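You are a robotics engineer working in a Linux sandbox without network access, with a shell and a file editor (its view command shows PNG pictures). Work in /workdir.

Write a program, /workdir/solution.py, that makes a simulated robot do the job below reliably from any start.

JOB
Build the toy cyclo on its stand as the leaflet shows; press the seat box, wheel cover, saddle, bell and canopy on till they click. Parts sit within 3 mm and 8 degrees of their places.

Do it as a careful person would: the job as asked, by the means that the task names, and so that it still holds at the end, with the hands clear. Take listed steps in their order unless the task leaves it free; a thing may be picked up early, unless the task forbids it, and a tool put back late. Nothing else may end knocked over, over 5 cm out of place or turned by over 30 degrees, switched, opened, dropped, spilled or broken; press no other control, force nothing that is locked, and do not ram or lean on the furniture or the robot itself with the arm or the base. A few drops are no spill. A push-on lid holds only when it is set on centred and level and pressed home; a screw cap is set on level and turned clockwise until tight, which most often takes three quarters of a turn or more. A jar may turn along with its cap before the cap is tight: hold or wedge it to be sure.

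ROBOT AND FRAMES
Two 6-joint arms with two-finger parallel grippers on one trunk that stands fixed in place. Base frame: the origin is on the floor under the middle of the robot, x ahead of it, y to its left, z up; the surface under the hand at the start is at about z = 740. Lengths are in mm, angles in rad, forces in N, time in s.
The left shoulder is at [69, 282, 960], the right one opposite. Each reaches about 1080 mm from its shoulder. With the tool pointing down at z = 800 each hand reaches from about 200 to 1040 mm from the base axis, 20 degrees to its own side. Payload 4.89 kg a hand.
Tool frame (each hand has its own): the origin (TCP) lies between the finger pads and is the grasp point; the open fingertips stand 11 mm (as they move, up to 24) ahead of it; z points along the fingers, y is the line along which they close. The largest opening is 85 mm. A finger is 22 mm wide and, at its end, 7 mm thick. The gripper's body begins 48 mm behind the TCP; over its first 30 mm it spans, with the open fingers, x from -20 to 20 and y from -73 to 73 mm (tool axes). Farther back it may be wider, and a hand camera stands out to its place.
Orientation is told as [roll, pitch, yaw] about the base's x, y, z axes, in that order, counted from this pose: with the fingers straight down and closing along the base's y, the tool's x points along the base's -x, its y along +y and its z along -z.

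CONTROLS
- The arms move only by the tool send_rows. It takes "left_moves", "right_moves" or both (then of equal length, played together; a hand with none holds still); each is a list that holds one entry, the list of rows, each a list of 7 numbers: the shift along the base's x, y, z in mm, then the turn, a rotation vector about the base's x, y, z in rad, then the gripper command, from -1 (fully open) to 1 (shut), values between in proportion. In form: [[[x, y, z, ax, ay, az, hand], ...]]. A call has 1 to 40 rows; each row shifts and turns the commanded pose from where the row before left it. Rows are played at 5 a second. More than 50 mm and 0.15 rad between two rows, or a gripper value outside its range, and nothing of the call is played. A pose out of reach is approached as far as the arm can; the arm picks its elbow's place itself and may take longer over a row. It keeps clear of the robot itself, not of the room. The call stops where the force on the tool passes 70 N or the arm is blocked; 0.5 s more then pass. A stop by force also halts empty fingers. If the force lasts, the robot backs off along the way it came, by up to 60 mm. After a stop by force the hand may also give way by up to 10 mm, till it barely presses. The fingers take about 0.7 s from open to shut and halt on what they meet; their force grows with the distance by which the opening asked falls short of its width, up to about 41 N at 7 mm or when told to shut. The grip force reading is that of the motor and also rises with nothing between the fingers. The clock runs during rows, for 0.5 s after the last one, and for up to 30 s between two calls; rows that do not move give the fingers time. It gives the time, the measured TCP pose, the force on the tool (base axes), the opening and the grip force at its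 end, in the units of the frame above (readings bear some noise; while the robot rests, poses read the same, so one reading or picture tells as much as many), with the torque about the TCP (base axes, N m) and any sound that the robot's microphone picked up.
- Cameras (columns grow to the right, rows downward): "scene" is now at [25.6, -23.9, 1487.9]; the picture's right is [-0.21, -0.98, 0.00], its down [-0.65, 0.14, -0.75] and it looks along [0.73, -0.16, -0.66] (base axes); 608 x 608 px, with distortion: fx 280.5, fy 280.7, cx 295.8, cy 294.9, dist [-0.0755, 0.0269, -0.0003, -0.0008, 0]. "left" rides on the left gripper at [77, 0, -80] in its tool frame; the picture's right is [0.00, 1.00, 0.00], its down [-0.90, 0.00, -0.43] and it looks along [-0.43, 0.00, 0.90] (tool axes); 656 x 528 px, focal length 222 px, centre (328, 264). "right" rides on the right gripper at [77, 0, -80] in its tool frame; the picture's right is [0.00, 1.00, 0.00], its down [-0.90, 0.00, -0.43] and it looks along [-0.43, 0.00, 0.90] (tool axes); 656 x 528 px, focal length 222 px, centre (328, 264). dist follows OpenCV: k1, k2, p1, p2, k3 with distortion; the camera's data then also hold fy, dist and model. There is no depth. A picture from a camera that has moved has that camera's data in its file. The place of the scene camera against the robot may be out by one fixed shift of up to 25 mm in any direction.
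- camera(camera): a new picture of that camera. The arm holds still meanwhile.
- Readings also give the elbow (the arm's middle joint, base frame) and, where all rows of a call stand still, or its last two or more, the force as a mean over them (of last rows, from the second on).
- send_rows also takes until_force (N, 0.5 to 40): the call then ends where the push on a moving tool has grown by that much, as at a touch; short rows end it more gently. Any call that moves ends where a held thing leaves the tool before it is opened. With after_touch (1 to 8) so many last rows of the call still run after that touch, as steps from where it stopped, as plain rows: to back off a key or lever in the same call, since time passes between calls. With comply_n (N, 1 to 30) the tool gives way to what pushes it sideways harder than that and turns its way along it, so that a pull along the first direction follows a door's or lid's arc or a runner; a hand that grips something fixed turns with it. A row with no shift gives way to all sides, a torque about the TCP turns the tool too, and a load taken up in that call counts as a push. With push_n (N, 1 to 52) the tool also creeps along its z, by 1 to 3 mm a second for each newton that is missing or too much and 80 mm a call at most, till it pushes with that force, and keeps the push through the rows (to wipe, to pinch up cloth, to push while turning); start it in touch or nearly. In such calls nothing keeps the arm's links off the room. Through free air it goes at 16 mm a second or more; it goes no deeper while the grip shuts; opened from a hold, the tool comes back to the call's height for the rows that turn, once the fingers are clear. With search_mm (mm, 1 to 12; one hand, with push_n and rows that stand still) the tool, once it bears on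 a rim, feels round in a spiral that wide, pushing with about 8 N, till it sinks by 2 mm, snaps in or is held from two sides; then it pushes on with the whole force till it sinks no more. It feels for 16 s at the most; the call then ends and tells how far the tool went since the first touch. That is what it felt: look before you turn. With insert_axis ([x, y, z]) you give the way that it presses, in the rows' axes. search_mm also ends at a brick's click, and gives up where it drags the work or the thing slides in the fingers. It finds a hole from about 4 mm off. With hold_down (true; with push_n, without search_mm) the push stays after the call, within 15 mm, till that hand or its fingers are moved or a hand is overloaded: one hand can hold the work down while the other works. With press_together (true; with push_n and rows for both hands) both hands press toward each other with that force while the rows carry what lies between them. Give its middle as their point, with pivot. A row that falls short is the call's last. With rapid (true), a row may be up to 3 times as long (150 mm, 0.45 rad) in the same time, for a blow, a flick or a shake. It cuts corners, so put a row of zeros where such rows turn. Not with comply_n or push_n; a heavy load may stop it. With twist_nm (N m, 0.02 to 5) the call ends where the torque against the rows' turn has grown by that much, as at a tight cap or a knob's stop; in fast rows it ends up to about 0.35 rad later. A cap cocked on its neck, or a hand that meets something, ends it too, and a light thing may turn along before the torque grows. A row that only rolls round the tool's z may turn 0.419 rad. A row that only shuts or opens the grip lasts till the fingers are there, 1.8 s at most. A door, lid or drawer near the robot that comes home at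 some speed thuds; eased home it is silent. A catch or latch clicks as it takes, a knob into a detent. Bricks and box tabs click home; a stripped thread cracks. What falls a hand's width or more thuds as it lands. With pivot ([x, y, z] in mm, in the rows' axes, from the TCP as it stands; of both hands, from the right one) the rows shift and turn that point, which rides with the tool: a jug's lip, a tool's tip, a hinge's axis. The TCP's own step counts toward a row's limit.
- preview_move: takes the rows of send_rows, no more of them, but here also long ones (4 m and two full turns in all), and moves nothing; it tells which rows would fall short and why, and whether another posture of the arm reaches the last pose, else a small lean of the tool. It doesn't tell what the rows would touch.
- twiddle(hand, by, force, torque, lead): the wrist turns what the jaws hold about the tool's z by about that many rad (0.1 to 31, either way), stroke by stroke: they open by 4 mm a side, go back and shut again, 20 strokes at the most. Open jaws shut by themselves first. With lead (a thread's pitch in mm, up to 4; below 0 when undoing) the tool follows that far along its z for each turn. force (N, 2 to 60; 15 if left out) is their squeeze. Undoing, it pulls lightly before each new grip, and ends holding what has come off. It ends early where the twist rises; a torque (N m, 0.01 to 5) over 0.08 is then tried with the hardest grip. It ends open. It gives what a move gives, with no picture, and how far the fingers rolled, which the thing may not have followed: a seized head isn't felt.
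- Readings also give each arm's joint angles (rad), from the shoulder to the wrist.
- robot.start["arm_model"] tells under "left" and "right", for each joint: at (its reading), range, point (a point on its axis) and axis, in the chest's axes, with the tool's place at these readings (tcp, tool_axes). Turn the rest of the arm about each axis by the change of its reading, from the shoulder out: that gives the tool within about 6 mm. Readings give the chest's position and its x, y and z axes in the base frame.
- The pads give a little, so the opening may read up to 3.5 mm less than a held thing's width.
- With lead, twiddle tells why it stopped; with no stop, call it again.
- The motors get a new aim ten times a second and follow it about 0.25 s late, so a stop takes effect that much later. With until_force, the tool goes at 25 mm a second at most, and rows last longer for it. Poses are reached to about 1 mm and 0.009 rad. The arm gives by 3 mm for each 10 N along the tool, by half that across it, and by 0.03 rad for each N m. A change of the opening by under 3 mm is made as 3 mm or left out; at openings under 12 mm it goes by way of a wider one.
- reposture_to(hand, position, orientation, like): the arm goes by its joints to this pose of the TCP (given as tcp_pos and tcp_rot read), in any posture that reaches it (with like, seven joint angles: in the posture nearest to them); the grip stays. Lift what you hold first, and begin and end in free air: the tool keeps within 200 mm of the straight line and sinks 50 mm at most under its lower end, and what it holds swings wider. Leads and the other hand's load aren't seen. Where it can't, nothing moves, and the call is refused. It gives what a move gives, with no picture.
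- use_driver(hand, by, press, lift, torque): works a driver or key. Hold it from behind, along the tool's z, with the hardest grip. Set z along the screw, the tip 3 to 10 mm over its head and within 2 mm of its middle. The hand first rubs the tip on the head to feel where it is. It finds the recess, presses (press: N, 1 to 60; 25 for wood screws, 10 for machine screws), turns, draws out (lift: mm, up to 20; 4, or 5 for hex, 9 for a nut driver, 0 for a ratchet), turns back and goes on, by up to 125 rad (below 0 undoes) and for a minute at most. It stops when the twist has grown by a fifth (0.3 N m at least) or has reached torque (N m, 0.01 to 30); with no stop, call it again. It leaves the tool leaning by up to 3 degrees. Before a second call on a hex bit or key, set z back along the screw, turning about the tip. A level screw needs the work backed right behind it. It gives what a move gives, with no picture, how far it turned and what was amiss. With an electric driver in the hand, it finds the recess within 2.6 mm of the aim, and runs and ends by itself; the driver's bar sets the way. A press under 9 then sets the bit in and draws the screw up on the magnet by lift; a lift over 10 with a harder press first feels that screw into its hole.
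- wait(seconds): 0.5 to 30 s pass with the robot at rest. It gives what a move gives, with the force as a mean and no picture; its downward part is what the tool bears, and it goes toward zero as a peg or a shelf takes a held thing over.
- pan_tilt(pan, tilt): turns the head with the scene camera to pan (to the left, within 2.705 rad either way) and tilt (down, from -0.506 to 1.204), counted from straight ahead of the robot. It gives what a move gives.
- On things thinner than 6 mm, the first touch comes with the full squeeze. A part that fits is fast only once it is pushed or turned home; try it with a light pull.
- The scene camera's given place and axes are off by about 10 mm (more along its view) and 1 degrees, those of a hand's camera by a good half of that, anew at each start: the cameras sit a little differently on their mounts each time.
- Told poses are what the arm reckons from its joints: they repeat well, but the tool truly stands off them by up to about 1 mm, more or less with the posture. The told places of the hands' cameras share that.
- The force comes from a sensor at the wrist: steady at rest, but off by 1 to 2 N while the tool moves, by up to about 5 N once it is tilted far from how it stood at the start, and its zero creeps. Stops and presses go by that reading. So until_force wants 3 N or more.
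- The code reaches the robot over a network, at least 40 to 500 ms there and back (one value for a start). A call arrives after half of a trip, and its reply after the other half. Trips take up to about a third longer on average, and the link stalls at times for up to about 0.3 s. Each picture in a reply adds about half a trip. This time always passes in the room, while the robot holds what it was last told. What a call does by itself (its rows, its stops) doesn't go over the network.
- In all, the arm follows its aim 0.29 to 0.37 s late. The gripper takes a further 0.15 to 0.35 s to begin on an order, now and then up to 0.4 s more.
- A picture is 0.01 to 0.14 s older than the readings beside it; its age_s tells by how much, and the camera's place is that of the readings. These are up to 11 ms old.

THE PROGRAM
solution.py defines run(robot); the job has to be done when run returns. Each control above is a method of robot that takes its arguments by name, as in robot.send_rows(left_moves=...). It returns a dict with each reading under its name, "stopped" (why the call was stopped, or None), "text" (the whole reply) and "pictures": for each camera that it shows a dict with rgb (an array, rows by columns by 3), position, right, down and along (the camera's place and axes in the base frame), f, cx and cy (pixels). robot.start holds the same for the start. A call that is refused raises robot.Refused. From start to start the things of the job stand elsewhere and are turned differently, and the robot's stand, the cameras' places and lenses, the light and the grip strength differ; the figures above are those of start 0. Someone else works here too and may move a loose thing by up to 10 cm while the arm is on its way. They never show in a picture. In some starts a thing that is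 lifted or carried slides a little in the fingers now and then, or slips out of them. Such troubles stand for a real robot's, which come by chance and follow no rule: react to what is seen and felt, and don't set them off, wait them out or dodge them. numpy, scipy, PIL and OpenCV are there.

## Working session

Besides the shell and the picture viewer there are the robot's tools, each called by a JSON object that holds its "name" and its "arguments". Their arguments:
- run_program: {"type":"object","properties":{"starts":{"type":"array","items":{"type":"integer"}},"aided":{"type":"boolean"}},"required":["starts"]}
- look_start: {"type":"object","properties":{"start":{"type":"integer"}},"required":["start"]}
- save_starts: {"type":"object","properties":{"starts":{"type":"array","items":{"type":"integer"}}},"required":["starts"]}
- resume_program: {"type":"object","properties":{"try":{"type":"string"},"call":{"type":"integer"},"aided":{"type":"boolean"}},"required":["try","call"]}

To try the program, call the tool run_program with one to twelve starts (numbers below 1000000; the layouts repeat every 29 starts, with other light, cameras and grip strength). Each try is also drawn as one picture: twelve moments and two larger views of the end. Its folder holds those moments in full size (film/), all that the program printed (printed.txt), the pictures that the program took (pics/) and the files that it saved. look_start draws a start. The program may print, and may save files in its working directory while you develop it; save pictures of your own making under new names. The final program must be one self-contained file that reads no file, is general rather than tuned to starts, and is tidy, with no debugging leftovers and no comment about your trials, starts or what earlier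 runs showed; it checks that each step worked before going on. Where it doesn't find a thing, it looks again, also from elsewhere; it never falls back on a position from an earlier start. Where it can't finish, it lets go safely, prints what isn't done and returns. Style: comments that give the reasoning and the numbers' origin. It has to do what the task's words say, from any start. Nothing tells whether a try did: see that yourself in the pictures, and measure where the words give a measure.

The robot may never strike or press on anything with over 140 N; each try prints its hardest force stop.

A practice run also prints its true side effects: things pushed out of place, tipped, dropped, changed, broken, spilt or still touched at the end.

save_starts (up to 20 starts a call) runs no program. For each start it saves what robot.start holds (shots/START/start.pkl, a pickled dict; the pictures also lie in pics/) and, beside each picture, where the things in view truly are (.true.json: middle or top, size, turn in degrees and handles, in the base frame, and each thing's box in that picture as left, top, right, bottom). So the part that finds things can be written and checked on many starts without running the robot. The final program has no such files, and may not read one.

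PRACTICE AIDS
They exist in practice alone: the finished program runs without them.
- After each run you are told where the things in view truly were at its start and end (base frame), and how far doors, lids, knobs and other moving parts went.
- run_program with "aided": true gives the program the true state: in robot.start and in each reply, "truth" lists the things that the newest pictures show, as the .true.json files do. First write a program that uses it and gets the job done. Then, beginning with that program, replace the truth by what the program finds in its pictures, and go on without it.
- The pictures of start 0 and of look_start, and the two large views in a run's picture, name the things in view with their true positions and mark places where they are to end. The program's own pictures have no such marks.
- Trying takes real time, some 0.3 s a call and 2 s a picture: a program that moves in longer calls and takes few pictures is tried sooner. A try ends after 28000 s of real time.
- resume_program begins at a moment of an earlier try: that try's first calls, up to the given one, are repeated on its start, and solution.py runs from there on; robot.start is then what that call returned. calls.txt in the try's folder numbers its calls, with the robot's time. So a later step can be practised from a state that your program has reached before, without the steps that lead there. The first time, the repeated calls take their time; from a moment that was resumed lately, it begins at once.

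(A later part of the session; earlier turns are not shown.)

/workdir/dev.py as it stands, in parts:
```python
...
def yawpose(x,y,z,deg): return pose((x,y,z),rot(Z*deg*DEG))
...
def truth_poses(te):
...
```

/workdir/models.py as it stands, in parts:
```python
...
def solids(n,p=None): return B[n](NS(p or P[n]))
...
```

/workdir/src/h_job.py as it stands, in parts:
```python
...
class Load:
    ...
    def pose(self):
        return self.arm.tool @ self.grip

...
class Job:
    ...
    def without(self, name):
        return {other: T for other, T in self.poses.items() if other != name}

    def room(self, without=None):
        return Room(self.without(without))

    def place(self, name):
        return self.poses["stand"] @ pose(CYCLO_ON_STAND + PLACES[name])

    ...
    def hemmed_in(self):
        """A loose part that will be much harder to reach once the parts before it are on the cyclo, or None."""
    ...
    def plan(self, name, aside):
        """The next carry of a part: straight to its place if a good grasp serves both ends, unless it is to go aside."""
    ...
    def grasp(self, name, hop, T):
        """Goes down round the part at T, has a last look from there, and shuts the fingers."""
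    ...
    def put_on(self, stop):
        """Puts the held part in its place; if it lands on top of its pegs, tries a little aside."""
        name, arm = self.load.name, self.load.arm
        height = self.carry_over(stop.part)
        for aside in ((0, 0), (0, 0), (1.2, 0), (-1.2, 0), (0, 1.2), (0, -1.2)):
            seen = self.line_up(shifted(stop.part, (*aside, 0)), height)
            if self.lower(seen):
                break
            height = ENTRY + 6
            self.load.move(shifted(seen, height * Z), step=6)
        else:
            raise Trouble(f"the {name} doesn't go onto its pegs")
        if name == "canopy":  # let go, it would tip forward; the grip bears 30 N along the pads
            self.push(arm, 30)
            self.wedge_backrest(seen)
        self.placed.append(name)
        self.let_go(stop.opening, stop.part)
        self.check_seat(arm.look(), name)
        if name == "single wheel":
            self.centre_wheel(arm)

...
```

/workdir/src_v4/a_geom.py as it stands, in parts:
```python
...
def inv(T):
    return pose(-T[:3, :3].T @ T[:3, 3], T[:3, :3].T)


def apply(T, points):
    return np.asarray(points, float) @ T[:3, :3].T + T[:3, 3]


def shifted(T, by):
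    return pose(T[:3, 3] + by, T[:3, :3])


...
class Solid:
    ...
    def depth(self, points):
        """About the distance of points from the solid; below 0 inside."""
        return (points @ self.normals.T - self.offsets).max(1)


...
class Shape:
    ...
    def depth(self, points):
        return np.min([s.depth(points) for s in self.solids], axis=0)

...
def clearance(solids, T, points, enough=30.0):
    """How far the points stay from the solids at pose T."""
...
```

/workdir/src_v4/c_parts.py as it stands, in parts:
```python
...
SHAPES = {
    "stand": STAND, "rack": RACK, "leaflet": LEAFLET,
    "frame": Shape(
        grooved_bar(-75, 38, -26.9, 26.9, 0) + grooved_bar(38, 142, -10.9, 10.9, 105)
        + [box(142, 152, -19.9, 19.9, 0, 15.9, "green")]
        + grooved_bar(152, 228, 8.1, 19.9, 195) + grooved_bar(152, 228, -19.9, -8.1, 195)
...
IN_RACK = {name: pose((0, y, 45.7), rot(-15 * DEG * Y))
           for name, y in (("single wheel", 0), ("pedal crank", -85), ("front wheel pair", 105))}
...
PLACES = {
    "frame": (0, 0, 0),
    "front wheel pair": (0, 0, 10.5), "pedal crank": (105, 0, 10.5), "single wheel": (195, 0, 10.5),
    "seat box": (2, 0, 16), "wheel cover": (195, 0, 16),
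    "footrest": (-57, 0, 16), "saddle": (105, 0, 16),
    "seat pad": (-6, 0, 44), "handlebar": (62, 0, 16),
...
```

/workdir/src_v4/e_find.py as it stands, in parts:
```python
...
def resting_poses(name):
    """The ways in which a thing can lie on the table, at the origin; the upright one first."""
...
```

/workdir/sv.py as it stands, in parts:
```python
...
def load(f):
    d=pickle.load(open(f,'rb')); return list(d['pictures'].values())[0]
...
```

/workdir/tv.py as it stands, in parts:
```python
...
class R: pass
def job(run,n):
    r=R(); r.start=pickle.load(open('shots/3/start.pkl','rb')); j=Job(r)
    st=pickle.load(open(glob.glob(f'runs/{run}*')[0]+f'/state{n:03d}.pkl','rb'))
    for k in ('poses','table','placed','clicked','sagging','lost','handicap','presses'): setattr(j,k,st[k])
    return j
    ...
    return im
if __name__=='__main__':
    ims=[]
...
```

```bash
cd /workdir && cat > cov.py <<'E'
# cov.py mode seeds... : planning coverage. modes: nominal (layouts), drop (random falls), move
from tv import *
L=pickle.load(open('layouts.pkl','rb')); START=pickle.load(open('shots/3/start.pkl','rb'))
def E(p,e): return pose(p,Rotation.from_euler('xyz',e,degrees=True).as_matrix())
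def layout(s):
    te=dict(L[s%29]); P=truth_poses(te); w=P['single wheel'][:2,3]
    P['stand']=yawpose(round((w[0]-60)/50)*50+20,round((w[1]-275)/50)*50+22,740,-90)
    if 'leaflet' not in P: P['leaflet']=pose((P['stand'][0,3]+280,P['stand'][1,3]-100,740))
    t=te['saddle']; T=E((0,0,0),(90,-10,t['yaw'])); T=shifted(T,np.r_[t['centre'][:2],0]-apply(T,SHAPES['saddle'].middle)); P['saddle']=shifted(T,(740-apply(T,SHAPES['saddle'].corners)[:,2].min())*Z)
    r=R(); r.start=START; j=Job(r); j.poses=P; j.table=ConvexHull(j.room().points[:,:2]).equations
    return j
tl=lambda s,h: round(np.degrees(np.arccos(-(s.part @ h.grasp.tool)[2, 2])))
def finish(j,m,early=True):
    out=[]
    for _ in range(8):
        t=time.time(); e=early and j.hemmed_in(); n=e or m; T=j.poses[n]
        try: h=j.plan(n,bool(e))
        except Trouble: j.poses[n]=T; return out+[f'FAIL {n}'],False
        out.append(f"{n[:8]} {h.arm.side[0]}{' ASIDE' if e else '' if h.final else ' VIA'} w{h.grasp.width:.0f} t{tl(h.start,h)}/{tl(h.end,h)} c{h.cost:.1f} {time.time()-t:.0f}s")
        j.poses[n]=h.end.part
        if h.final: j.placed.append(m); return out,True
    return out+['LOOP'],False
def dropped(seed,upright=False,part=None):
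    g=np.random.default_rng(seed); j=layout(seed); names=list(PLACES); k=names.index(part) if part else int(g.integers(len(names))); m=names[k]
    for n in names[:k]: j.poses[n]=j.place(n); j.placed.append(n)
    a,b=apply(j.poses[m],SHAPES[m].middle),apply(j.place(m),SHAPES[m].middle); known=j.without(m); rests=resting_poses(m)
    if m in IN_RACK: rests=rests[1:] if m=='single wheel' else rests
    for _ in range(500):
        T=E((0,0,0),(0,0,g.uniform(0,360)))@rests[0 if upright else g.integers(len(rests))]
        c=a+(b-a)*(0 if upright else g.uniform(0,1)**2)+g.normal(0,40,3); T=shifted(T,c*(1,1,0))
        for up in (0,)+(() if upright else (12.1,)):
            U=shifted(T,up*Z); pts=apply(U,SHAPES[m].points)
            if up and not (SHAPES['stand'].solids[0].depth(apply(inv(known['stand']),[np.r_[c[:2],746]]))[0]<-3): continue
            if min(clearance(SHAPES[n].solids,V,pts) for n,V in known.items())>(8 if upright else 0.05) and pts[:,0].max()<apply(known['leaflet'],SHAPES['leaflet'].corners)[:,0].min():
                j.poses[m]=U; return j,m
    return None,m
if __name__=='__main__':
    mode=sys.argv[1]; seeds=range(*eval(sys.argv[2]))
    for s in seeds:
        if mode=='nominal':
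            j=layout(s); rep=[]
            for m in PLACES:
                out,ok=finish(j,m)
                rep+=[o for o in out if not ok or len(out)>1 and m!='saddle' or float(o.split(' c')[-1].split()[0])>(2.5 if 'VIA' not in o else 8)]
                if not ok: j.poses[m]=j.place(m); j.placed.append(m)
            print(s,' | '.join(rep),flush=True)
        else:
            j,m=dropped(s,mode=='move',os.environ.get('P'))
            if j is None: continue
            T=j.poses[m]; out,ok=finish(j,m,False)
            print(s,'ok ' if ok else 'BAD',m,T[2,:3].round(1),'z%.0f'%(apply(T,SHAPES[m].corners)[:,2].min()-740),' | '.join(o[len(m[:8]):] for o in out),flush=True)
E
export OMP_NUM_THREADS=1 OPENBLAS_NUM_THREADS=1; (timeout 560 python3 cov.py nominal 0,29 > o1.txt 2>&1 &) ; timeout 560 python3 cov.py drop 0,150 > o2.txt 2>&1; cat o1.txt; grep -c ok o2.txt; grep -v "^[0-9]* ok" o2.txt
```

```text
0 backrest r ASIDE w14 t38/38 c6.3 27s | frame l w22 t0/0 c1.6 4s | FAIL seat box | footrest r w54 t15/15 c6.9 1s | FAIL seat pad | FAIL canopy
1 FAIL wheel cover | FAIL canopy
2 footrest r ASIDE w54 t45/45 c7.1 8s | frame l w22 t0/0 c1.9 4s
3 
4 footrest r ASIDE w54 t23/23 c3.4 7s | canopy l ASIDE w54 t15/15 c3.2 14s | frame l w22 t0/0 c1.5 1s | FAIL saddle | FAIL bell
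5 FAIL wheel cover | FAIL footrest | FAIL seat pad | backrest r w54 t15/15 c3.0 1s | FAIL canopy
6 backrest l ASIDE w54 t38/38 c5.0 21s | frame l w22 t0/0 c1.4 1s | FAIL saddle | FAIL seat pad
7 seat box r ASIDE w68 t30/30 c4.7 21s | seat pad l ASIDE w50 t38/38 c6.7 15s | FAIL frame
8 single w l w9 t8/23 c5.0 4s | FAIL saddle | FAIL seat pad | bell r VIA w18 t30/30 c6.3 15s | bell r w18 t0/0 c1.5 5s | FAIL canopy
9 frame l w22 t0/0 c2.6 12s | single w l w9 t8/8 c3.0 2s | FAIL footrest
10 backrest r ASIDE w14 t52/52 c10.2 40s | frame l w22 t0/0 c1.5 2s | FAIL seat box | FAIL saddle | FAIL seat pad | FAIL canopy
11 wheel co r ASIDE w47 t38/38 c4.9 11s | frame r w22 t0/0 c1.8 9s | pedal cr l w36 t0/15 c4.0 6s | single w l w9 t15/30 c7.0 9s | FAIL footrest | FAIL backrest | FAIL canopy
12 seat pad r ASIDE w50 t52/52 c9.4 18s | frame l w54 t0/0 c2.4 9s | backrest r w54 t15/15 c4.2 1s | FAIL canopy
13 single w l w9 t8/8 c2.8 2s | seat box r w54 t22/22 c7.5 7s | footrest r w54 t8/8 c3.5 3s | FAIL seat pad | backrest r w54 t30/30 c7.4 4s
40
0 BAD backrest [0. 0. 1.] z-0 krest
1 BAD footrest [-0.6  0.  -0.8] z12 trest
4 BAD handlebar [ 0.   0.3 -1. ] z12 dlebar
5 BAD seat pad [0. 0. 1.] z12 t pad
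6 BAD wheel cover [ 0.1  0.  -1. ] z0 el cover
8 BAD handlebar [1. 0. 0.] z0 dlebar
9 BAD wheel cover [0. 1. 0.] z0 el cover
10 BAD bell [-0.9 -0.5 -0. ] z12  bell
15 BAD canopy [0. 1. 0.] z0 anopy
22 BAD bell [-0.  0. -1.] z12  bell
25 BAD footrest [ 0. -1.  0.] z0 trest
27 BAD frame [1. 0. 0.] z0 frame
29 BAD canopy [-1.  0.  0.] z-0 anopy
39 BAD canopy [ 0. -1.  0.] z0 anopy
40 BAD saddle [1.  0.  0.1] z12 addle
41 BAD seat pad [1. 0. 0.] z12 t pad
43 BAD footrest [ 0. -1.  0.] z0 trest
45 BAD canopy [0. 1. 0.] z0 anopy
50 BAD bell [-0.  0. -1.] z0  bell
52 BAD canopy [0. 0. 1.] z12 anopy
55 BAD canopy [0. 0. 1.] z12 anopy
59 BAD bell [-0.  0. -1.] z-0  bell
62 BAD wheel cover [0. 1. 0.] z0 el cover
63 BAD wheel cover [0. 1. 0.] z0 el cover
64 BAD footrest [ 0.5  0.  -0.8] z0 trest
```

```bash
cd /workdir && wc -l src/*.py && cat mk.sh && cat src/a_geom.py src/c_parts.py
```

```text
   226 src/a_geom.py
    14 src/b_paint.py
   158 src/c_parts.py
   228 src/d_vision.py
   269 src/e_find.py
   162 src/f_arm.py
   197 src/g_plan.py
   703 src/h_job.py
   101 src/z_dev.py
  2058 total
#!/bin/sh
cd /workdir; if [ "$1" = final ]; then cat src/[a-y]_*.py > solution.py; else cat src/[a-z]_*.py > solution.py; fi; python3 -c "import ast;ast.parse(open('solution.py').read())"; wc -l solution.py
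import functools
import itertools
import re
from typing import NamedTuple

import cv2
import numpy as np
from scipy.spatial import ConvexHull, cKDTree
from scipy.spatial.transform import Rotation

# ----------------------------------------------------------------------------
# Poses: 4 x 4 matrices, mm and rad
# ----------------------------------------------------------------------------

X, Y, Z = np.eye(3)
TOOL_DOWN = np.diag([-1.0, 1.0, -1.0])  # the tool's axes at roll = pitch = yaw = 0
DEG = np.pi / 180


def rot(vector):
    return cv2.Rodrigues(np.asarray(vector, float))[0]


def rotvec(matrix):
    return Rotation.from_matrix(matrix[:3, :3]).as_rotvec()


def swing_onto(a, b):
    """The shortest turn that lays direction a onto b."""
    return Rotation.align_vectors([b], [a])[0].as_matrix()


def pose(position=(0, 0, 0), axes=np.eye(3)):
    T = np.eye(4)
    T[:3, :3], T[:3, 3] = axes, position
    return T


def inv(T):
    return pose(-T[:3, :3].T @ T[:3, 3], T[:3, :3].T)


def apply(T, points):
    return np.asarray(points, float) @ T[:3, :3].T + T[:3, 3]


def shifted(T, by):
    return pose(T[:3, 3] + by, T[:3, :3])


def turned(T, vector, about):
    R = rot(vector)
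    return pose(about + R @ (T[:3, 3] - about), R @ T[:3, :3])


def between(A, B, share):
    turn = rotvec(B[:3, :3] @ A[:3, :3].T)
    return pose(A[:3, 3] + share * (B[:3, 3] - A[:3, 3]), rot(share * turn) @ A[:3, :3])


def gap(A, B):
    """Distance and angle between two poses."""
    return norm(A[:3, 3] - B[:3, 3]), norm(rotvec(A[:3, :3] @ B[:3, :3].T))


def norm(v):
    return np.linalg.norm(v, axis=-1)


def unit(v):
    return v / np.maximum(norm(v), 1e-9)[..., None]


def dot(a, b):
    return (a * b).sum(-1)


# ----------------------------------------------------------------------------
# Shapes: unions of convex solids
# ----------------------------------------------------------------------------

class Solid:
    """The convex body between two polygons with equally many corners."""

    def __init__(self, ring_a, ring_b, paint, bevel=0.5):
        a, b = np.array(ring_a, float), np.array(ring_b, float)
        n = len(a)
        self.corners = np.vstack([a, b])
        self.middle = self.corners.mean(0)
        self.low, self.high = self.corners.min(0), self.corners.max(0)
        self.paint, self.bevel = paint, bevel
        i = np.arange(n)
        j = (i + 1) % n
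        caps = [np.cross(r - r.mean(0), r[j] - r.mean(0)).sum(0) for r in (a, b)]
        normals = unit(np.vstack([np.cross(b[j] - a[i], b[i] - a[j]), caps]))
        on_face = np.vstack([a, a[:1], b[:1]])
        self.normals = normals * np.sign(dot(normals, on_face - self.middle))[:, None]
        self.offsets = dot(self.normals, on_face)
        self.faces = [[k, m, n + m, n + k] for k, m in zip(i, j)] + [list(i), list(n + i)]
        # Each edge: its two corners and its two faces.
        self.edges = np.vstack([np.c_[i, j, i, 0 * i + n], np.c_[n + i, n + j, i, 0 * i + n + 1],
                                np.c_[j, n + j, i, j]])

    def depth(self, points):
        """About the distance of points from the solid; below 0 inside."""
        return (points @ self.normals.T - self.offsets).max(1)


def prism(outline, axis, start, end, paint, bevel=0.5):
    """An outline, given in the two other axes, drawn out along axis 0, 1 or 2."""
    outline = np.array(outline, float)
    return Solid(np.insert(outline, axis, start, 1), np.insert(outline, axis, end, 1), paint, bevel)


def box(x0, x1, y0, y1, z0, z1, paint, bevel=0.5):
    return prism([(x0, y0), (x1, y0), (x1, y1), (x0, y1)], 2, z0, z1, paint, bevel)


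def circle(u, v, radius, sides):
    angle = (np.arange(sides) + 0.5) * 2 * np.pi / sides
    return np.c_[u + radius * np.cos(angle), v + radius * np.sin(angle)]


def rod(axis, u, v, radius, start, end, paint, bevel=0.4, sides=16):
    return prism(circle(u, v, radius, sides), axis, start, end, paint, bevel)


class Shape:
    """Solids with sample points along their edges and over their skin."""

    def __init__(self, solids, step=1.5):
        self.solids = solids
        self.corners = np.vstack([s.corners for s in solids])
        self.low, self.high = self.corners.min(0), self.corners.max(0)
        self.middle = (self.low + self.high) / 2
        self.radius = norm(self.corners - self.middle).max()
        self.lows = np.array([s.low for s in solids])
        self.highs = np.array([s.high for s in solids])
        self._sample_edges(step)
        self._sample_skin(2 * step)
        self.points = np.vstack([self.skin, self.edge_point[::2]])

    def depth(self, points):
        return np.min([s.depth(points) for s in self.solids], axis=0)

    def _sample_edges(self, step):
        rows, first = [], 0
        for s in self.solids:
            length = norm(s.corners[s.edges[:, 0]] - s.corners[s.edges[:, 1]])
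            for (a, b, f, g), size in zip(s.edges, length):
                count = max(1, round(size / step))
                rows += [(first + a, first + b, (k + 0.5) / count, size / count, s.bevel,
                          *s.normals[f], *s.normals[g]) for k in range(count)]
            first += len(s.corners)
        rows = np.array(rows)
        a, b = self.corners[rows[:, 0].astype(int)], self.corners[rows[:, 1].astype(int)]
        points = a + rows[:, 2:3] * (b - a)
        keep = self.depth(points) > -0.05
        rows = rows[keep]
        self.edge_point, self.edge_way = points[keep], unit(b - a)[keep]
        self.edge_length, self.edge_bevel = rows[:, 3], rows[:, 4]
        self.edge_face_a, self.edge_face_b = rows[:, 5:8], rows[:, 8:11]

    def _sample_skin(self, step):
        """Points spread evenly by area, without those buried in another solid."""
        rows = []
        for s in self.solids:
            face, tri = zip(*[(k, (f[0], f[m], f[m + 1]))
                              for k, f in enumerate(s.faces) for m in range(1, len(f) - 1)])
            a, b, c = s.corners[np.array(tri).T]
            area = np.cumsum(norm(np.cross(b - a, c - a)) / 2)
            count = max(6, round(area[-1] / step ** 2))
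            k = np.arange(count) + 0.5
            pick = np.searchsorted(area, k / count * area[-1])
            u, v = k * 0.754878 % 1, k * 0.569840 % 1  # the R2 low-discrepancy sequence
            u, v = np.where(u + v > 1, 1 - u, u), np.where(u + v > 1, 1 - v, v)
            points = a[pick] + u[:, None] * (b - a)[pick] + v[:, None] * (c - a)[pick]
            rows.append(np.c_[points, s.normals[np.array(face)[pick]],
                              np.full(count, area[-1] / count), np.full(count, PAINT[s.paint])])
        rows = np.vstack(rows)
        rows = rows[self.depth(rows[:, :3] + 0.05 * rows[:, 3:6]) > 0]
        self.skin, self.skin_normal = rows[:, :3], rows[:, 3:6]
        self.skin_area, self.skin_paint = rows[:, 6], rows[:, 7].astype(int)


def clearance(solids, T, points, enough=30.0):
    """How far the points stay from the solids at pose T."""
    local, least = apply(inv(T), points), enough
    for s in solids:
        near = local[((local > s.low - least) & (local < s.high + least)).all(1)]
        if len(near):
            least = min(least, s.depth(near).min())
    return least


def cast(eye, rays, bodies):
    """The first hit of unit rays on (shape, pose) bodies: distance, body, paint and normal."""
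    count = len(rays)
    far, owner = np.full(count, np.inf), np.full(count, -1)
    paint, normal = np.full(count, PAINT["table"]), np.zeros((count, 3))
    for index, (shape, T) in enumerate(bodies):
        origin = apply(inv(T), eye)
        to_middle = shape.middle - origin
        local = rays @ T[:3, :3]
        near = np.flatnonzero(to_middle @ to_middle - (local @ to_middle) ** 2 < shape.radius ** 2)
        if not len(near):
            continue
        local = np.where(np.abs(local[near]) < 1e-9, 1e-9, local[near])
        enter, leave = np.full((len(shape.solids), len(near)), 0.0), np.inf
        for axis in range(3):  # the solids' bounding boxes sort out most rays
            t0 = np.outer(shape.lows[:, axis] - origin[axis], 1 / local[:, axis])
            t1 = np.outer(shape.highs[:, axis] - origin[axis], 1 / local[:, axis])
            enter, leave = np.maximum(enter, np.minimum(t0, t1)), np.minimum(leave, np.maximum(t0, t1))
        for s, through in zip(shape.solids, enter <= leave):
            k = np.flatnonzero(through)
            if not len(k):
                continue
            slope = local[k] @ s.normals.T
            t = (s.offsets - s.normals @ origin) / np.where(np.abs(slope) < 1e-9, 1e-9, slope)
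            entries = np.where(slope <= -1e-9, t, -np.inf)
            face, t_in = entries.argmax(1), entries.max(1)
            hit = (t_in > 0) & (t_in <= np.where(slope > -1e-9, t, np.inf).min(1)) & (t_in < far[near[k]])
            k = near[k[hit]]
            far[k], owner[k], paint[k] = t_in[hit], index, PAINT[s.paint]
            normal[k] = s.normals[face[hit]] @ T[:3, :3].T
    return far, owner, paint, normal


# ----------------------------------------------------------------------------
# The kit, as measured on the parts. Every part is drawn as it sits on the
# cyclo: x toward the rear, z up, its underside (or its axle) at z = 0.
# ----------------------------------------------------------------------------

TABLE_Z = 740.0
PEG_HEIGHT = 10.0


def peg(x, y, z, radius=3.0):
    shaft, tip = circle(x, y, radius, 16), circle(x, y, radius - 1.2, 16)
    return [prism(shaft, 2, z, z + 7.9, "wood", 0),
            Solid(np.insert(shaft, 2, z + 7.9, 1), np.insert(tip, 2, z + 9.4, 1), "wood", 0)]


def square_peg(x, z):
    return [box(x - 3.8, x + 3.8, -3.8, 3.8, z, z + PEG_HEIGHT, "wood", 0.8)]


def grooved_bar(x0, x1, y0, y1, groove):
    return [box(x0, groove - 3.7, y0, y1, 0, 15.9, "green"),
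            box(groove - 3.7, groove + 3.7, y0, y1, 0, 7.6, "green"),
            box(groove + 3.7, x1, y0, y1, 0, 15.9, "green")]


def wheel(y):
    return [rod(1, 0, 0, 39.9, y - 4.6, y + 4.6, "black", 1.5, 48),
            rod(1, 0, 0, 33.5, y - 4.65, y + 4.65, "spokes", 0, 32),
            rod(1, 0, 0, 6.5, y - 6, y + 6, "red")]


def arch(radius, start, corners):
    """The wheel cover's outline; its centre lies 5 mm below the cover's foot."""
    angle = np.linspace(start, np.pi - start, corners)
    return np.c_[radius * np.cos(angle), radius * np.sin(angle) - 5]


def mirrored(half):
    return half + [(x, -y) for x, y in half[::-1]]


def bell_ring(radius, z):
    return np.insert(circle(0, 0, radius, 24), 2, z, 1)


def leaflet_panel(y0, y1, up0, up1, lift, paint):
    """A patch of the leaflet, which leans back by 30.4 degrees from its lower edge."""
    lean = pose(axes=rot(-30.4 * DEG * Y))
    corners = box(-3 if lift == 0 else 0, lift, y0, y1, up0, up1, paint).corners
    return Solid(apply(lean, corners[:4]), apply(lean, corners[4:]), paint, 0)


STAND = Shape(
    [box(-49.3, 294.4, -64.3, 64.3, 0, 12, "brown", 1.5), box(-6.6, 6.6, -21.8, 21.8, 12, 43.8, "wood", 0.8),
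     box(165.3, 178.7, -8.7, 8.7, 12, 43.8, "wood", 0.8)] + peg(0, 0, 43.8, 4.7) + peg(172, 0, 43.8)
    + [rod(2, x, y, 3.5, 12, 12.8, "steel") for x in (-38, 283) for y in (-52, 52)], step=2.0)
RACK = Shape(
    [box(-20, 20, -115, 145, 0, 3.8, "wood")]
    + [box(x0, x1, y - half, y + half, z0, z1, "wood")
       for y, half in ((-85, 9), (-13, 4), (13, 4), (84, 5), (126, 5))
       for x0, x1, z0, z1 in ((-12, 12, 3.8, 42.6), (-12, -3.7, 42.6, 49.6), (3.7, 12, 42.6, 49.6))], step=2.0)
LEAFLET = Shape([leaflet_panel(-210, 210, 3, 303, 0, "paper"),
                 leaflet_panel(10, 193, 19, 88, 0.2, "brown")], step=5.0)

SHAPES = {
    "stand": STAND, "rack": RACK, "leaflet": LEAFLET,
    "frame": Shape(
        grooved_bar(-75, 38, -26.9, 26.9, 0) + grooved_bar(38, 142, -10.9, 10.9, 105)
        + [box(142, 152, -19.9, 19.9, 0, 15.9, "green")]
        + grooved_bar(152, 228, 8.1, 19.9, 195) + grooved_bar(152, 228, -19.9, -8.1, 195)
        + square_peg(-57, 15.9) + square_peg(62, 15.9)
        + [s for x, y in ((-20, 0), (24, 14), (24, -14), (93, 0), (117, 0), (175, -14), (215, 14))
           for s in peg(x, y, 15.9)]),
    "single wheel": Shape(wheel(0) + [rod(1, 0, 0, 2.9, -20, 20, "steel")]),
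    "pedal crank": Shape(
        [rod(1, 0, 0, 13.9, 12, 18, "orange", 0.5, 32), rod(1, 0, 0, 13.9, -18, -12, "orange", 0.5, 32),
         rod(1, 0, 0, 2.9, -12, 12, "steel"),
         box(8.2, 19.8, 18, 33.8, -2.7, 2.7, "black", 1), box(-19.8, -8.2, -33.8, -18, -2.7, 2.7, "black", 1)]),
    "front wheel pair": Shape(
        wheel(50) + wheel(-50) + [rod(1, 0, 0, 2.9, -28.5, 28.5, "steel"),
                                  rod(1, 0, 0, 5.9, 28.5, 44, "wood"), rod(1, 0, 0, 5.9, -44, -28.5, "wood")]),
    "wheel cover": Shape(
        [prism(arch(47.25, 0.106, 21), 1, 20.7, 23.4, "blue", 0),
         prism(arch(47.25, 0.106, 21), 1, -23.4, -20.7, "blue", 0),
         prism(arch(47.5, 0.59, 17), 1, -20.7, 20.7, "blue", 0),
         box(-30, 30, 7.5, 20.7, 0, 21.4, "blue"), box(-30, 30, -20.7, -7.5, 0, 21.4, "blue")]),
    "seat box": Shape([box(-33.8, 33.8, -26.8, 26.8, 0, 27.8, "wood")] + square_peg(-8, 27.8)
                      + peg(27, 14, 27.8) + peg(27, -14, 27.8)),
    "footrest": Shape([box(-15.9, 15.9, -26.8, 26.8, 0, 15.9, "grey"),
                       prism([(-15.8, 15.9), (-9.1, 15.9), (-19.4, 40.3), (-23.8, 37.5)], 1, -26.8, 26.8, "grey")]),
    "saddle": Shape([box(-18.9, 18.9, -9.9, 9.9, 0, 13.8, "wood"), rod(2, 0, 0, 5, 13.8, 56.3, "wood", 0),
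                     prism(mirrored([(-23.8, 5.2), (8.7, 14.6), (15.4, 13.9), (19.4, 8.8)]),
                           2, 56.3, 67.5, "brown", 1.5)]),
    "seat pad": Shape([box(-24.8, 24.8, -24.8, 24.8, 0, 16.9, "red", 1.5)]),
    "handlebar": Shape([box(-9.9, 9.9, -9.9, 9.9, 0, 79.9, "yellow", 1), rod(1, 0, 72, 4, -24, 24, "steel"),
                        rod(1, 0, 72, 5, 24, 42, "black"), rod(1, 0, 72, 5, -42, -24, "black")] + peg(0, 0, 79.9)),
    "bell": Shape([Solid(bell_ring(*a), bell_ring(*b), "gold", 0) for a, b in
                   itertools.pairwise([(9, 0), (9, 11.5), (8, 14.6), (4.5, 16.4)])], step=1.0),
    "backrest": Shape([box(-6.9, 6.9, -26.9, 26.9, 0, 79.8, "wood"), box(-11.8, -6.9, -22.7, 22.7, 22.3, 65, "red", 1.5)]
                      + peg(0, 14, 79.8) + peg(0, -14, 79.8)),
    "canopy": Shape(
        [box(-41, 41, -27, 27, 16.3, 19, "cream"), box(-41, 41, 23.9, 26.9, 0, 16.3, "red"),
         box(-41, 41, -26.9, -23.9, 0, 16.3, "red"), box(-41, -38, -23.9, 23.9, 0, 16.3, "red"),
         box(27, 41, -23.9, 23.9, 0, 16.3, "cream")]
        + [box(x - 4, x + 4, -26, 26, 19, 19.1, "red", 0) for x in (-30, -12, 6, 24)]),
}

# Where the turning parts hang in their rack, each turned by 15 degrees about its axle.
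IN_RACK = {name: pose((0, y, 45.7), rot(-15 * DEG * Y))
           for name, y in (("single wheel", 0), ("pedal crank", -85), ("front wheel pair", 105))}
SHAPES["loaded rack"] = Shape(RACK.solids + [Solid(*np.split(apply(T, s.corners), 2), s.paint, s.bevel)
                                             for name, T in IN_RACK.items() for s in SHAPES[name].solids], step=2.0)

# The turns that leave a part as it looks: so many about z, and any about a round part's axis.
SAME_AFTER = {name: [pose(axes=rot(2 * np.pi * k / count * Z)) for k in range(count)] for name, count in
              (dict.fromkeys(SHAPES, 1) | dict.fromkeys(["wheel cover", "handlebar", *IN_RACK], 2)
               | {"seat pad": 4, "bell": 12}).items()}
ROUND = {"bell": Z, "single wheel": Y, "front wheel pair": Y}

# The leaflet's steps in order, with each part's place on the cyclo (origin: the frame's
# underside below the front axle). Within a step the leaflet leaves the order free.
PLACES = {
    "frame": (0, 0, 0),
    "front wheel pair": (0, 0, 10.5), "pedal crank": (105, 0, 10.5), "single wheel": (195, 0, 10.5),
    "seat box": (2, 0, 16), "wheel cover": (195, 0, 16),
    "footrest": (-57, 0, 16), "saddle": (105, 0, 16),
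    "seat pad": (-6, 0, 44), "handlebar": (62, 0, 16),
    "bell": (62, 0, 96), "backrest": (29, 0, 44),
    "canopy": (-5, 0, 124),
}
SITS_ON = dict.fromkeys(PLACES, "frame") | {
    "frame": "stand", "seat pad": "seat box", "backrest": "seat box", "bell": "handlebar", "canopy": "backrest"}
CYCLO_ON_STAND = np.array([40, 0, 44])
# The parts that click, each with the point of its top that lies over its pegs.
CLICKING = {"seat box": (9.5, 0, 27.8), "wheel cover": (0, 0, 42.5), "saddle": (0, 0, 67.5),
            "bell": (0, 0, 16.4), "canopy": (34, 0, 19)}


def likeness(name, poses, T):
    """The cosines of the angles between T and a part at these poses, after each of SAME_AFTER."""
    turns = np.array([T[:3, :3].T @ poses[..., :3, :3] @ same[:3, :3] for same in SAME_AFTER[name]])
    return turns @ ROUND[name] @ ROUND[name] if name in ROUND else (np.einsum("...ii", turns) - 1) / 2


def most_alike(name, T, U):
    """Of the poses in which a part looks as at T, the one that is turned most like U."""
    T = T @ SAME_AFTER[name][likeness(name, T, U).argmax()]
    if name in ROUND:
        return pose(T[:3, 3], swing_onto(U[:3, :3] @ ROUND[name], T[:3, :3] @ ROUND[name]) @ U[:3, :3])
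    return T


def offset(name, T, U):
    """The distance between a part's middles at two poses, and the angle between them."""
    T, middle = most_alike(name, T, U), SHAPES[name].middle
    return norm(apply(T, middle) - apply(U, middle)), gap(T, U)[1]
```

```bash
cd /workdir && cat src/g_plan.py
```

```text
# ----------------------------------------------------------------------------
# Planning grasps and ways
# ----------------------------------------------------------------------------

def across_disc(y, diameter, bites):
    """Pinches on a disc's rim, for when it has fallen on its side."""
    return [((0, y, 0), rot(k * 30 * DEG * Y) @ X, diameter, bites, 2) for k in range(6)]


# Per part, the pairs of faces that the pads can take: a point between them, the closing axis,
# the width, how far the fingertips may reach past that point (best first), and a cost.
PINCHES = {
    "frame": [((55, 0, 8), Y, 21.8, (4, 0), 0), ((20, 0, 8), Y, 53.8, (4, 0), 1)],
    "single wheel": [((0, 0, 0), Y, 9.3, (-16, -23, -28), 0)] + across_disc(0, 79.8, (4, 1)),
    "pedal crank": [((0, 0, 0), Y, 36, (-5.5, -7.5), 0)] + across_disc(15, 27.8, (3,)) + across_disc(-15, 27.8, (3,)),
    "front wheel pair": [pinch for y in (50, -50)
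                         for pinch in [((0, y, 0), Y, 9.3, (-16, -23, -28), 0)] + across_disc(y, 79.8, (4,))],
    "seat box": [((0, 0, 14), Y, 53.6, (4, -2), 0), ((0, 0, 14), X, 67.6, (4, -2), 0.2)],
    "wheel cover": [((0, 0, 22), Y, 46.8, (8, 0), 0)],
    "footrest": [((0, 0, 8), Y, 53.6, (4, 0), 0), ((0, 0, 8), X, 31.8, (4,), 2)],
    "saddle": [((-2.2, 0, 62), X, 43.2, (9, 4, 1), 0), ((0, 0, 7), X, 37.8, (4, 1), 0.3),
               ((0, 0, 7), Y, 19.8, (4, 1), 0.3)],
    "seat pad": [((0, 0, 8.5), Y, 49.6, (4.5, 0), 0), ((0, 0, 8.5), X, 49.6, (4.5, 0), 0)],
    "handlebar": [((0, 0, 74), X, 19.8, (12, 4), 0), ((0, 0, 45), X, 19.8, (8,), 1), ((0, 0, 45), Y, 19.8, (8,), 1)],
    "bell": [((0, 0, 7), rot(k * 30 * DEG * Z) @ Y, 17.9, (4.5, 2, 0), 0) for k in range(6)],
    "backrest": [((0, 0, 65), Y, 53.8, (12, 4), 0), ((0, 0, 73), X, 13.8, (6,), 0.5), ((0, 0, 40), Y, 53.8, (4,), 1)],
    "canopy": [((30, 0, 9.5), Y, 53.8, (6, 2), 0), ((0, 0, 9.5), Y, 53.8, (6, 2), 2)],
}
STEEPEST_TILT = 62 * DEG  # beyond this the wrist meets the table
STEEPEST_LEAN = 25 * DEG  # of the closing axis out of the level
FINAL_TILT_WEIGHT = 3  # seen aslant, a held part's lean is unsure by degrees, and then it binds on its pegs
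TALLEST = 90.0  # of the loose parts
LOOK_BACK = 70.0  # from this far a part lies in the middle of the hand's picture
SLIDE = 24.0  # a part that slides farther than this in the fingers leaves them
PLAY = (10, 7, 5, 3.5, 2.5)  # by how much each open finger may stand off the part, best first


class Grasp(NamedTuple):
    tool: np.ndarray  # in the part's axes
    width: float
    cost: float


class Stop(NamedTuple):
    """An arm with a grasp at one pose of the part."""
    part: np.ndarray
    opening: float
    cost: float


class Hop(NamedTuple):
    """One carry of a part: to its place (final), or to the table for another grasp."""
    arm: Arm
    grasp: Grasp
    start: Stop
    end: Stop
    final: bool
    cost: float


@functools.cache
def grasps(name):
    """Each pinch from all round; set off sideways, a tilted pad gets deeper with its corner."""
    found = []
    for point, axis, width, bites, cost in PINCHES[name]:
        for angle, (rank, bite), aside in itertools.product(np.arange(48) * 7.5 * DEG, enumerate(bites), (0, 6, -6)):
            ahead = rot(angle * axis) @ (-Z if abs(axis[2]) < 0.01 else Y)
            for y in (axis, -axis):
                axes = np.c_[np.cross(y, ahead), y, ahead]
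                tool = pose(point + axes @ (aside, 0, bite - fingertip(width)), axes)
                found.append(Grasp(tool, width, cost + 0.4 * rank + 0.1 * abs(aside)))
    return found


def way_out(tool):
    """The most upward direction in which open fingers slide off what lies between them."""
    return unit(Z - tool[2, 1] * tool[:3, 1])


def tilt_cost(tools):
    """A tool that points straight down is best; endless if it tilts too far."""
    tilt = np.arccos(np.clip(-tools[..., 2, 2], -1, 1))
    usable = (tilt < STEEPEST_TILT) & (np.abs(tools[..., 2, 1]) < np.sin(STEEPEST_LEAN))
    return np.where(usable, (tilt / (35 * DEG)) ** 2 + tilt / (60 * DEG), np.inf)


class Room:
    """What the arms have to keep clear of: the table, the things on it, and the wall behind."""

    def __init__(self, poses):
        self.points = np.vstack([apply(T, SHAPES[name].points) for name, T in poses.items()])
        self.tree, self.stops = cKDTree(self.points), {}
        self.wall = apply(poses["leaflet"], SHAPES["leaflet"].corners)[:, 0].max() + 30  # it stands before the wall

    def clearance(self, solids, T):
        """From the things and the wall, and from the table."""
        corners = apply(T, np.vstack([s.corners for s in solids]))
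        near = self.points[((self.points > corners.min(0) - 30) & (self.points < corners.max(0) + 30)).all(1)]
        return min(clearance(solids, T, near), self.wall - corners[:, 0].max()), corners[:, 2].min() - TABLE_Z

    def has_room_for(self, arm, T):
        spine = arm.spine(T)
        return (spine is not None and self.tree.query(spine, distance_upper_bound=100)[0].min() > LINK_RADIUS + 8
                and spine[:, 2].min() > TABLE_Z + LINK_RADIUS + 8 and spine[:, 0].max() < self.wall - LINK_RADIUS)

    def rise(self, name, part):
        """How far above this pose a part is clear of everything, even if it slides in the fingers."""
        clear = (up for up in range(16, 110, 3) if min(self.clearance(SHAPES[name].solids, shifted(part, up * Z))) > 11)
        return next(clear, 110) + SLIDE - 11

    def stop(self, arm, name, grasp, part):
        """The opening and the cost with which an arm can take or leave a part there; None if it can't."""
        tool = part @ grasp.tool
        out = way_out(tool)
        across = max(-arm.outside * tool[1, 3], 0)  # into the other arm's half, where that one waits
        if across > 330 or any(arm.joints(shifted(tool, up * out)) is None for up in (0, LOOK_BACK)):
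            return None
        shut, own, options = hand_solids(round(grasp.width)), apply(part, SHAPES[name].points), []
        if min(apply(tool, s.corners)[:, 2].min() for s in shut) < TABLE_Z + 1.8 or clearance(shut, tool, own) < -0.6:
            return None
        things = self.clearance(shut, tool)[0]
        if things < 1.2 or not self.has_room_for(arm, tool):
            return None
        for play in PLAY:
            opening = min(grasp.width + 2 * play, FULL_OPENING)
            hand, free = hand_solids(round(opening)), min(things + 2, play + 1)
            for up in (0, 12, 25, 45, 70, 110):
                T = shifted(tool, up * out)
                free = min(free, self.clearance(hand, T)[0], clearance(hand, T, own, play) + 1)
                if free < 1.2:
                    break
            else:
                options.append((free, opening))
                if free >= min(things + 2, play):
                    break
        if not options:
            return None
        free, opening = max(options)
        return Stop(part, opening, 5 / free + across / 400)

    def best_hop(self, arms, name, start, ends, final, handicap, worst=np.inf):
        """The cheapest carry from start to one of the ends, trying the least tilted grasps first."""
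        options = grasps(name)
        tools = np.array([grasp.tool for grasp in options])
        costs = (tilt_cost(start @ tools) + [grasp.cost for grasp in options] + handicap
                 + (FINAL_TILT_WEIGHT if final else 1) * np.array([tilt_cost(end @ tools) for end in ends]))
        best = None
        for e, g in zip(*np.unravel_index(costs.argsort(None), costs.shape)):
            if costs[e, g] + 0.9 >= worst:  # each stop adds at least 0.45 for its clearance
                break
            for arm in arms:
                stops = []
                for part in (start, ends[e]):
                    # A part's turned likenesses share their stops.
                    key = arm.side, options[g].width, (np.round(np.r_[part @ tools[g], part[2:]], 3) + 0).tobytes()
                    if key not in self.stops and all(stops):
                        self.stops[key] = self.stop(arm, name, options[g], part)
                    stops.append(self.stops.get(key) and self.stops[key]._replace(part=part))
                if all(stops) and (cost := costs[e, g] + stops[0].cost + stops[1].cost) < worst:
                    best, worst = Hop(arm, options[g], *stops, final, cost), cost
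        return best

    def way(self, arm, goal, other, load=None):
        """Poses up, across and down to a goal, as low as is safe; None if there is no way.

        load is a held shape with its pose in the tool's axes.
        """
        hand, start = hand_solids(round(arm.opening)), arm.tool
        beside = cKDTree(np.vstack([other.spine(other.tool), apply(other.tool, [CAMERA_IN_TOOL, -60 * Z, 0 * Z])]))

        def clear(T, margin):
            free = self.clearance(hand, T) + (self.clearance(load[0].solids, T @ load[1]) if load else ())
            if min(free) < margin or not self.has_room_for(arm, T):
                return False
            outer = np.vstack([arm.spine(T), apply(T, [CAMERA_IN_TOOL, -60 * Z, 0 * Z])])
            return beside.query(outer)[0].min() > 2 * LINK_RADIUS + 10

        def raised(T, height):
            """Above T, drawn in toward the shoulder if the arm is too short for that."""
            inward = unit((arm.base - T[:3, 3]) * (1, 1, 0))
            above = [shifted(T, (height - T[2, 3]) * Z + pull * inward) for pull in range(0, 161, 20)]
            return next((U for U in above if arm.joints(U, slack=0.03) is not None), None)

        # The empty hand passes above all that someone may have moved; a load stays low, lest it fall far.
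        lowest = max(start[2, 3], goal[2, 3], 0 if load else TABLE_Z + TALLEST + 40)
        margin = SLIDE + 6 if load else 22
        wedged = not clear(start, 0.5)  # then straight up is the way out in any case
        for height in np.arange(lowest, TABLE_Z + 420, 20):
            a, b = raised(start, height), raised(goal, height)
            if a is None or b is None:
                continue
            across, up, down = arm.swing(a, b), line(start, a, 30), line(b, goal, 30)
            if all(clear(T, margin) for T in [a] + across) and all(clear(T, 0.5) for T in ([] if wedged else up) + down):
                return up + across + down
        return None
```

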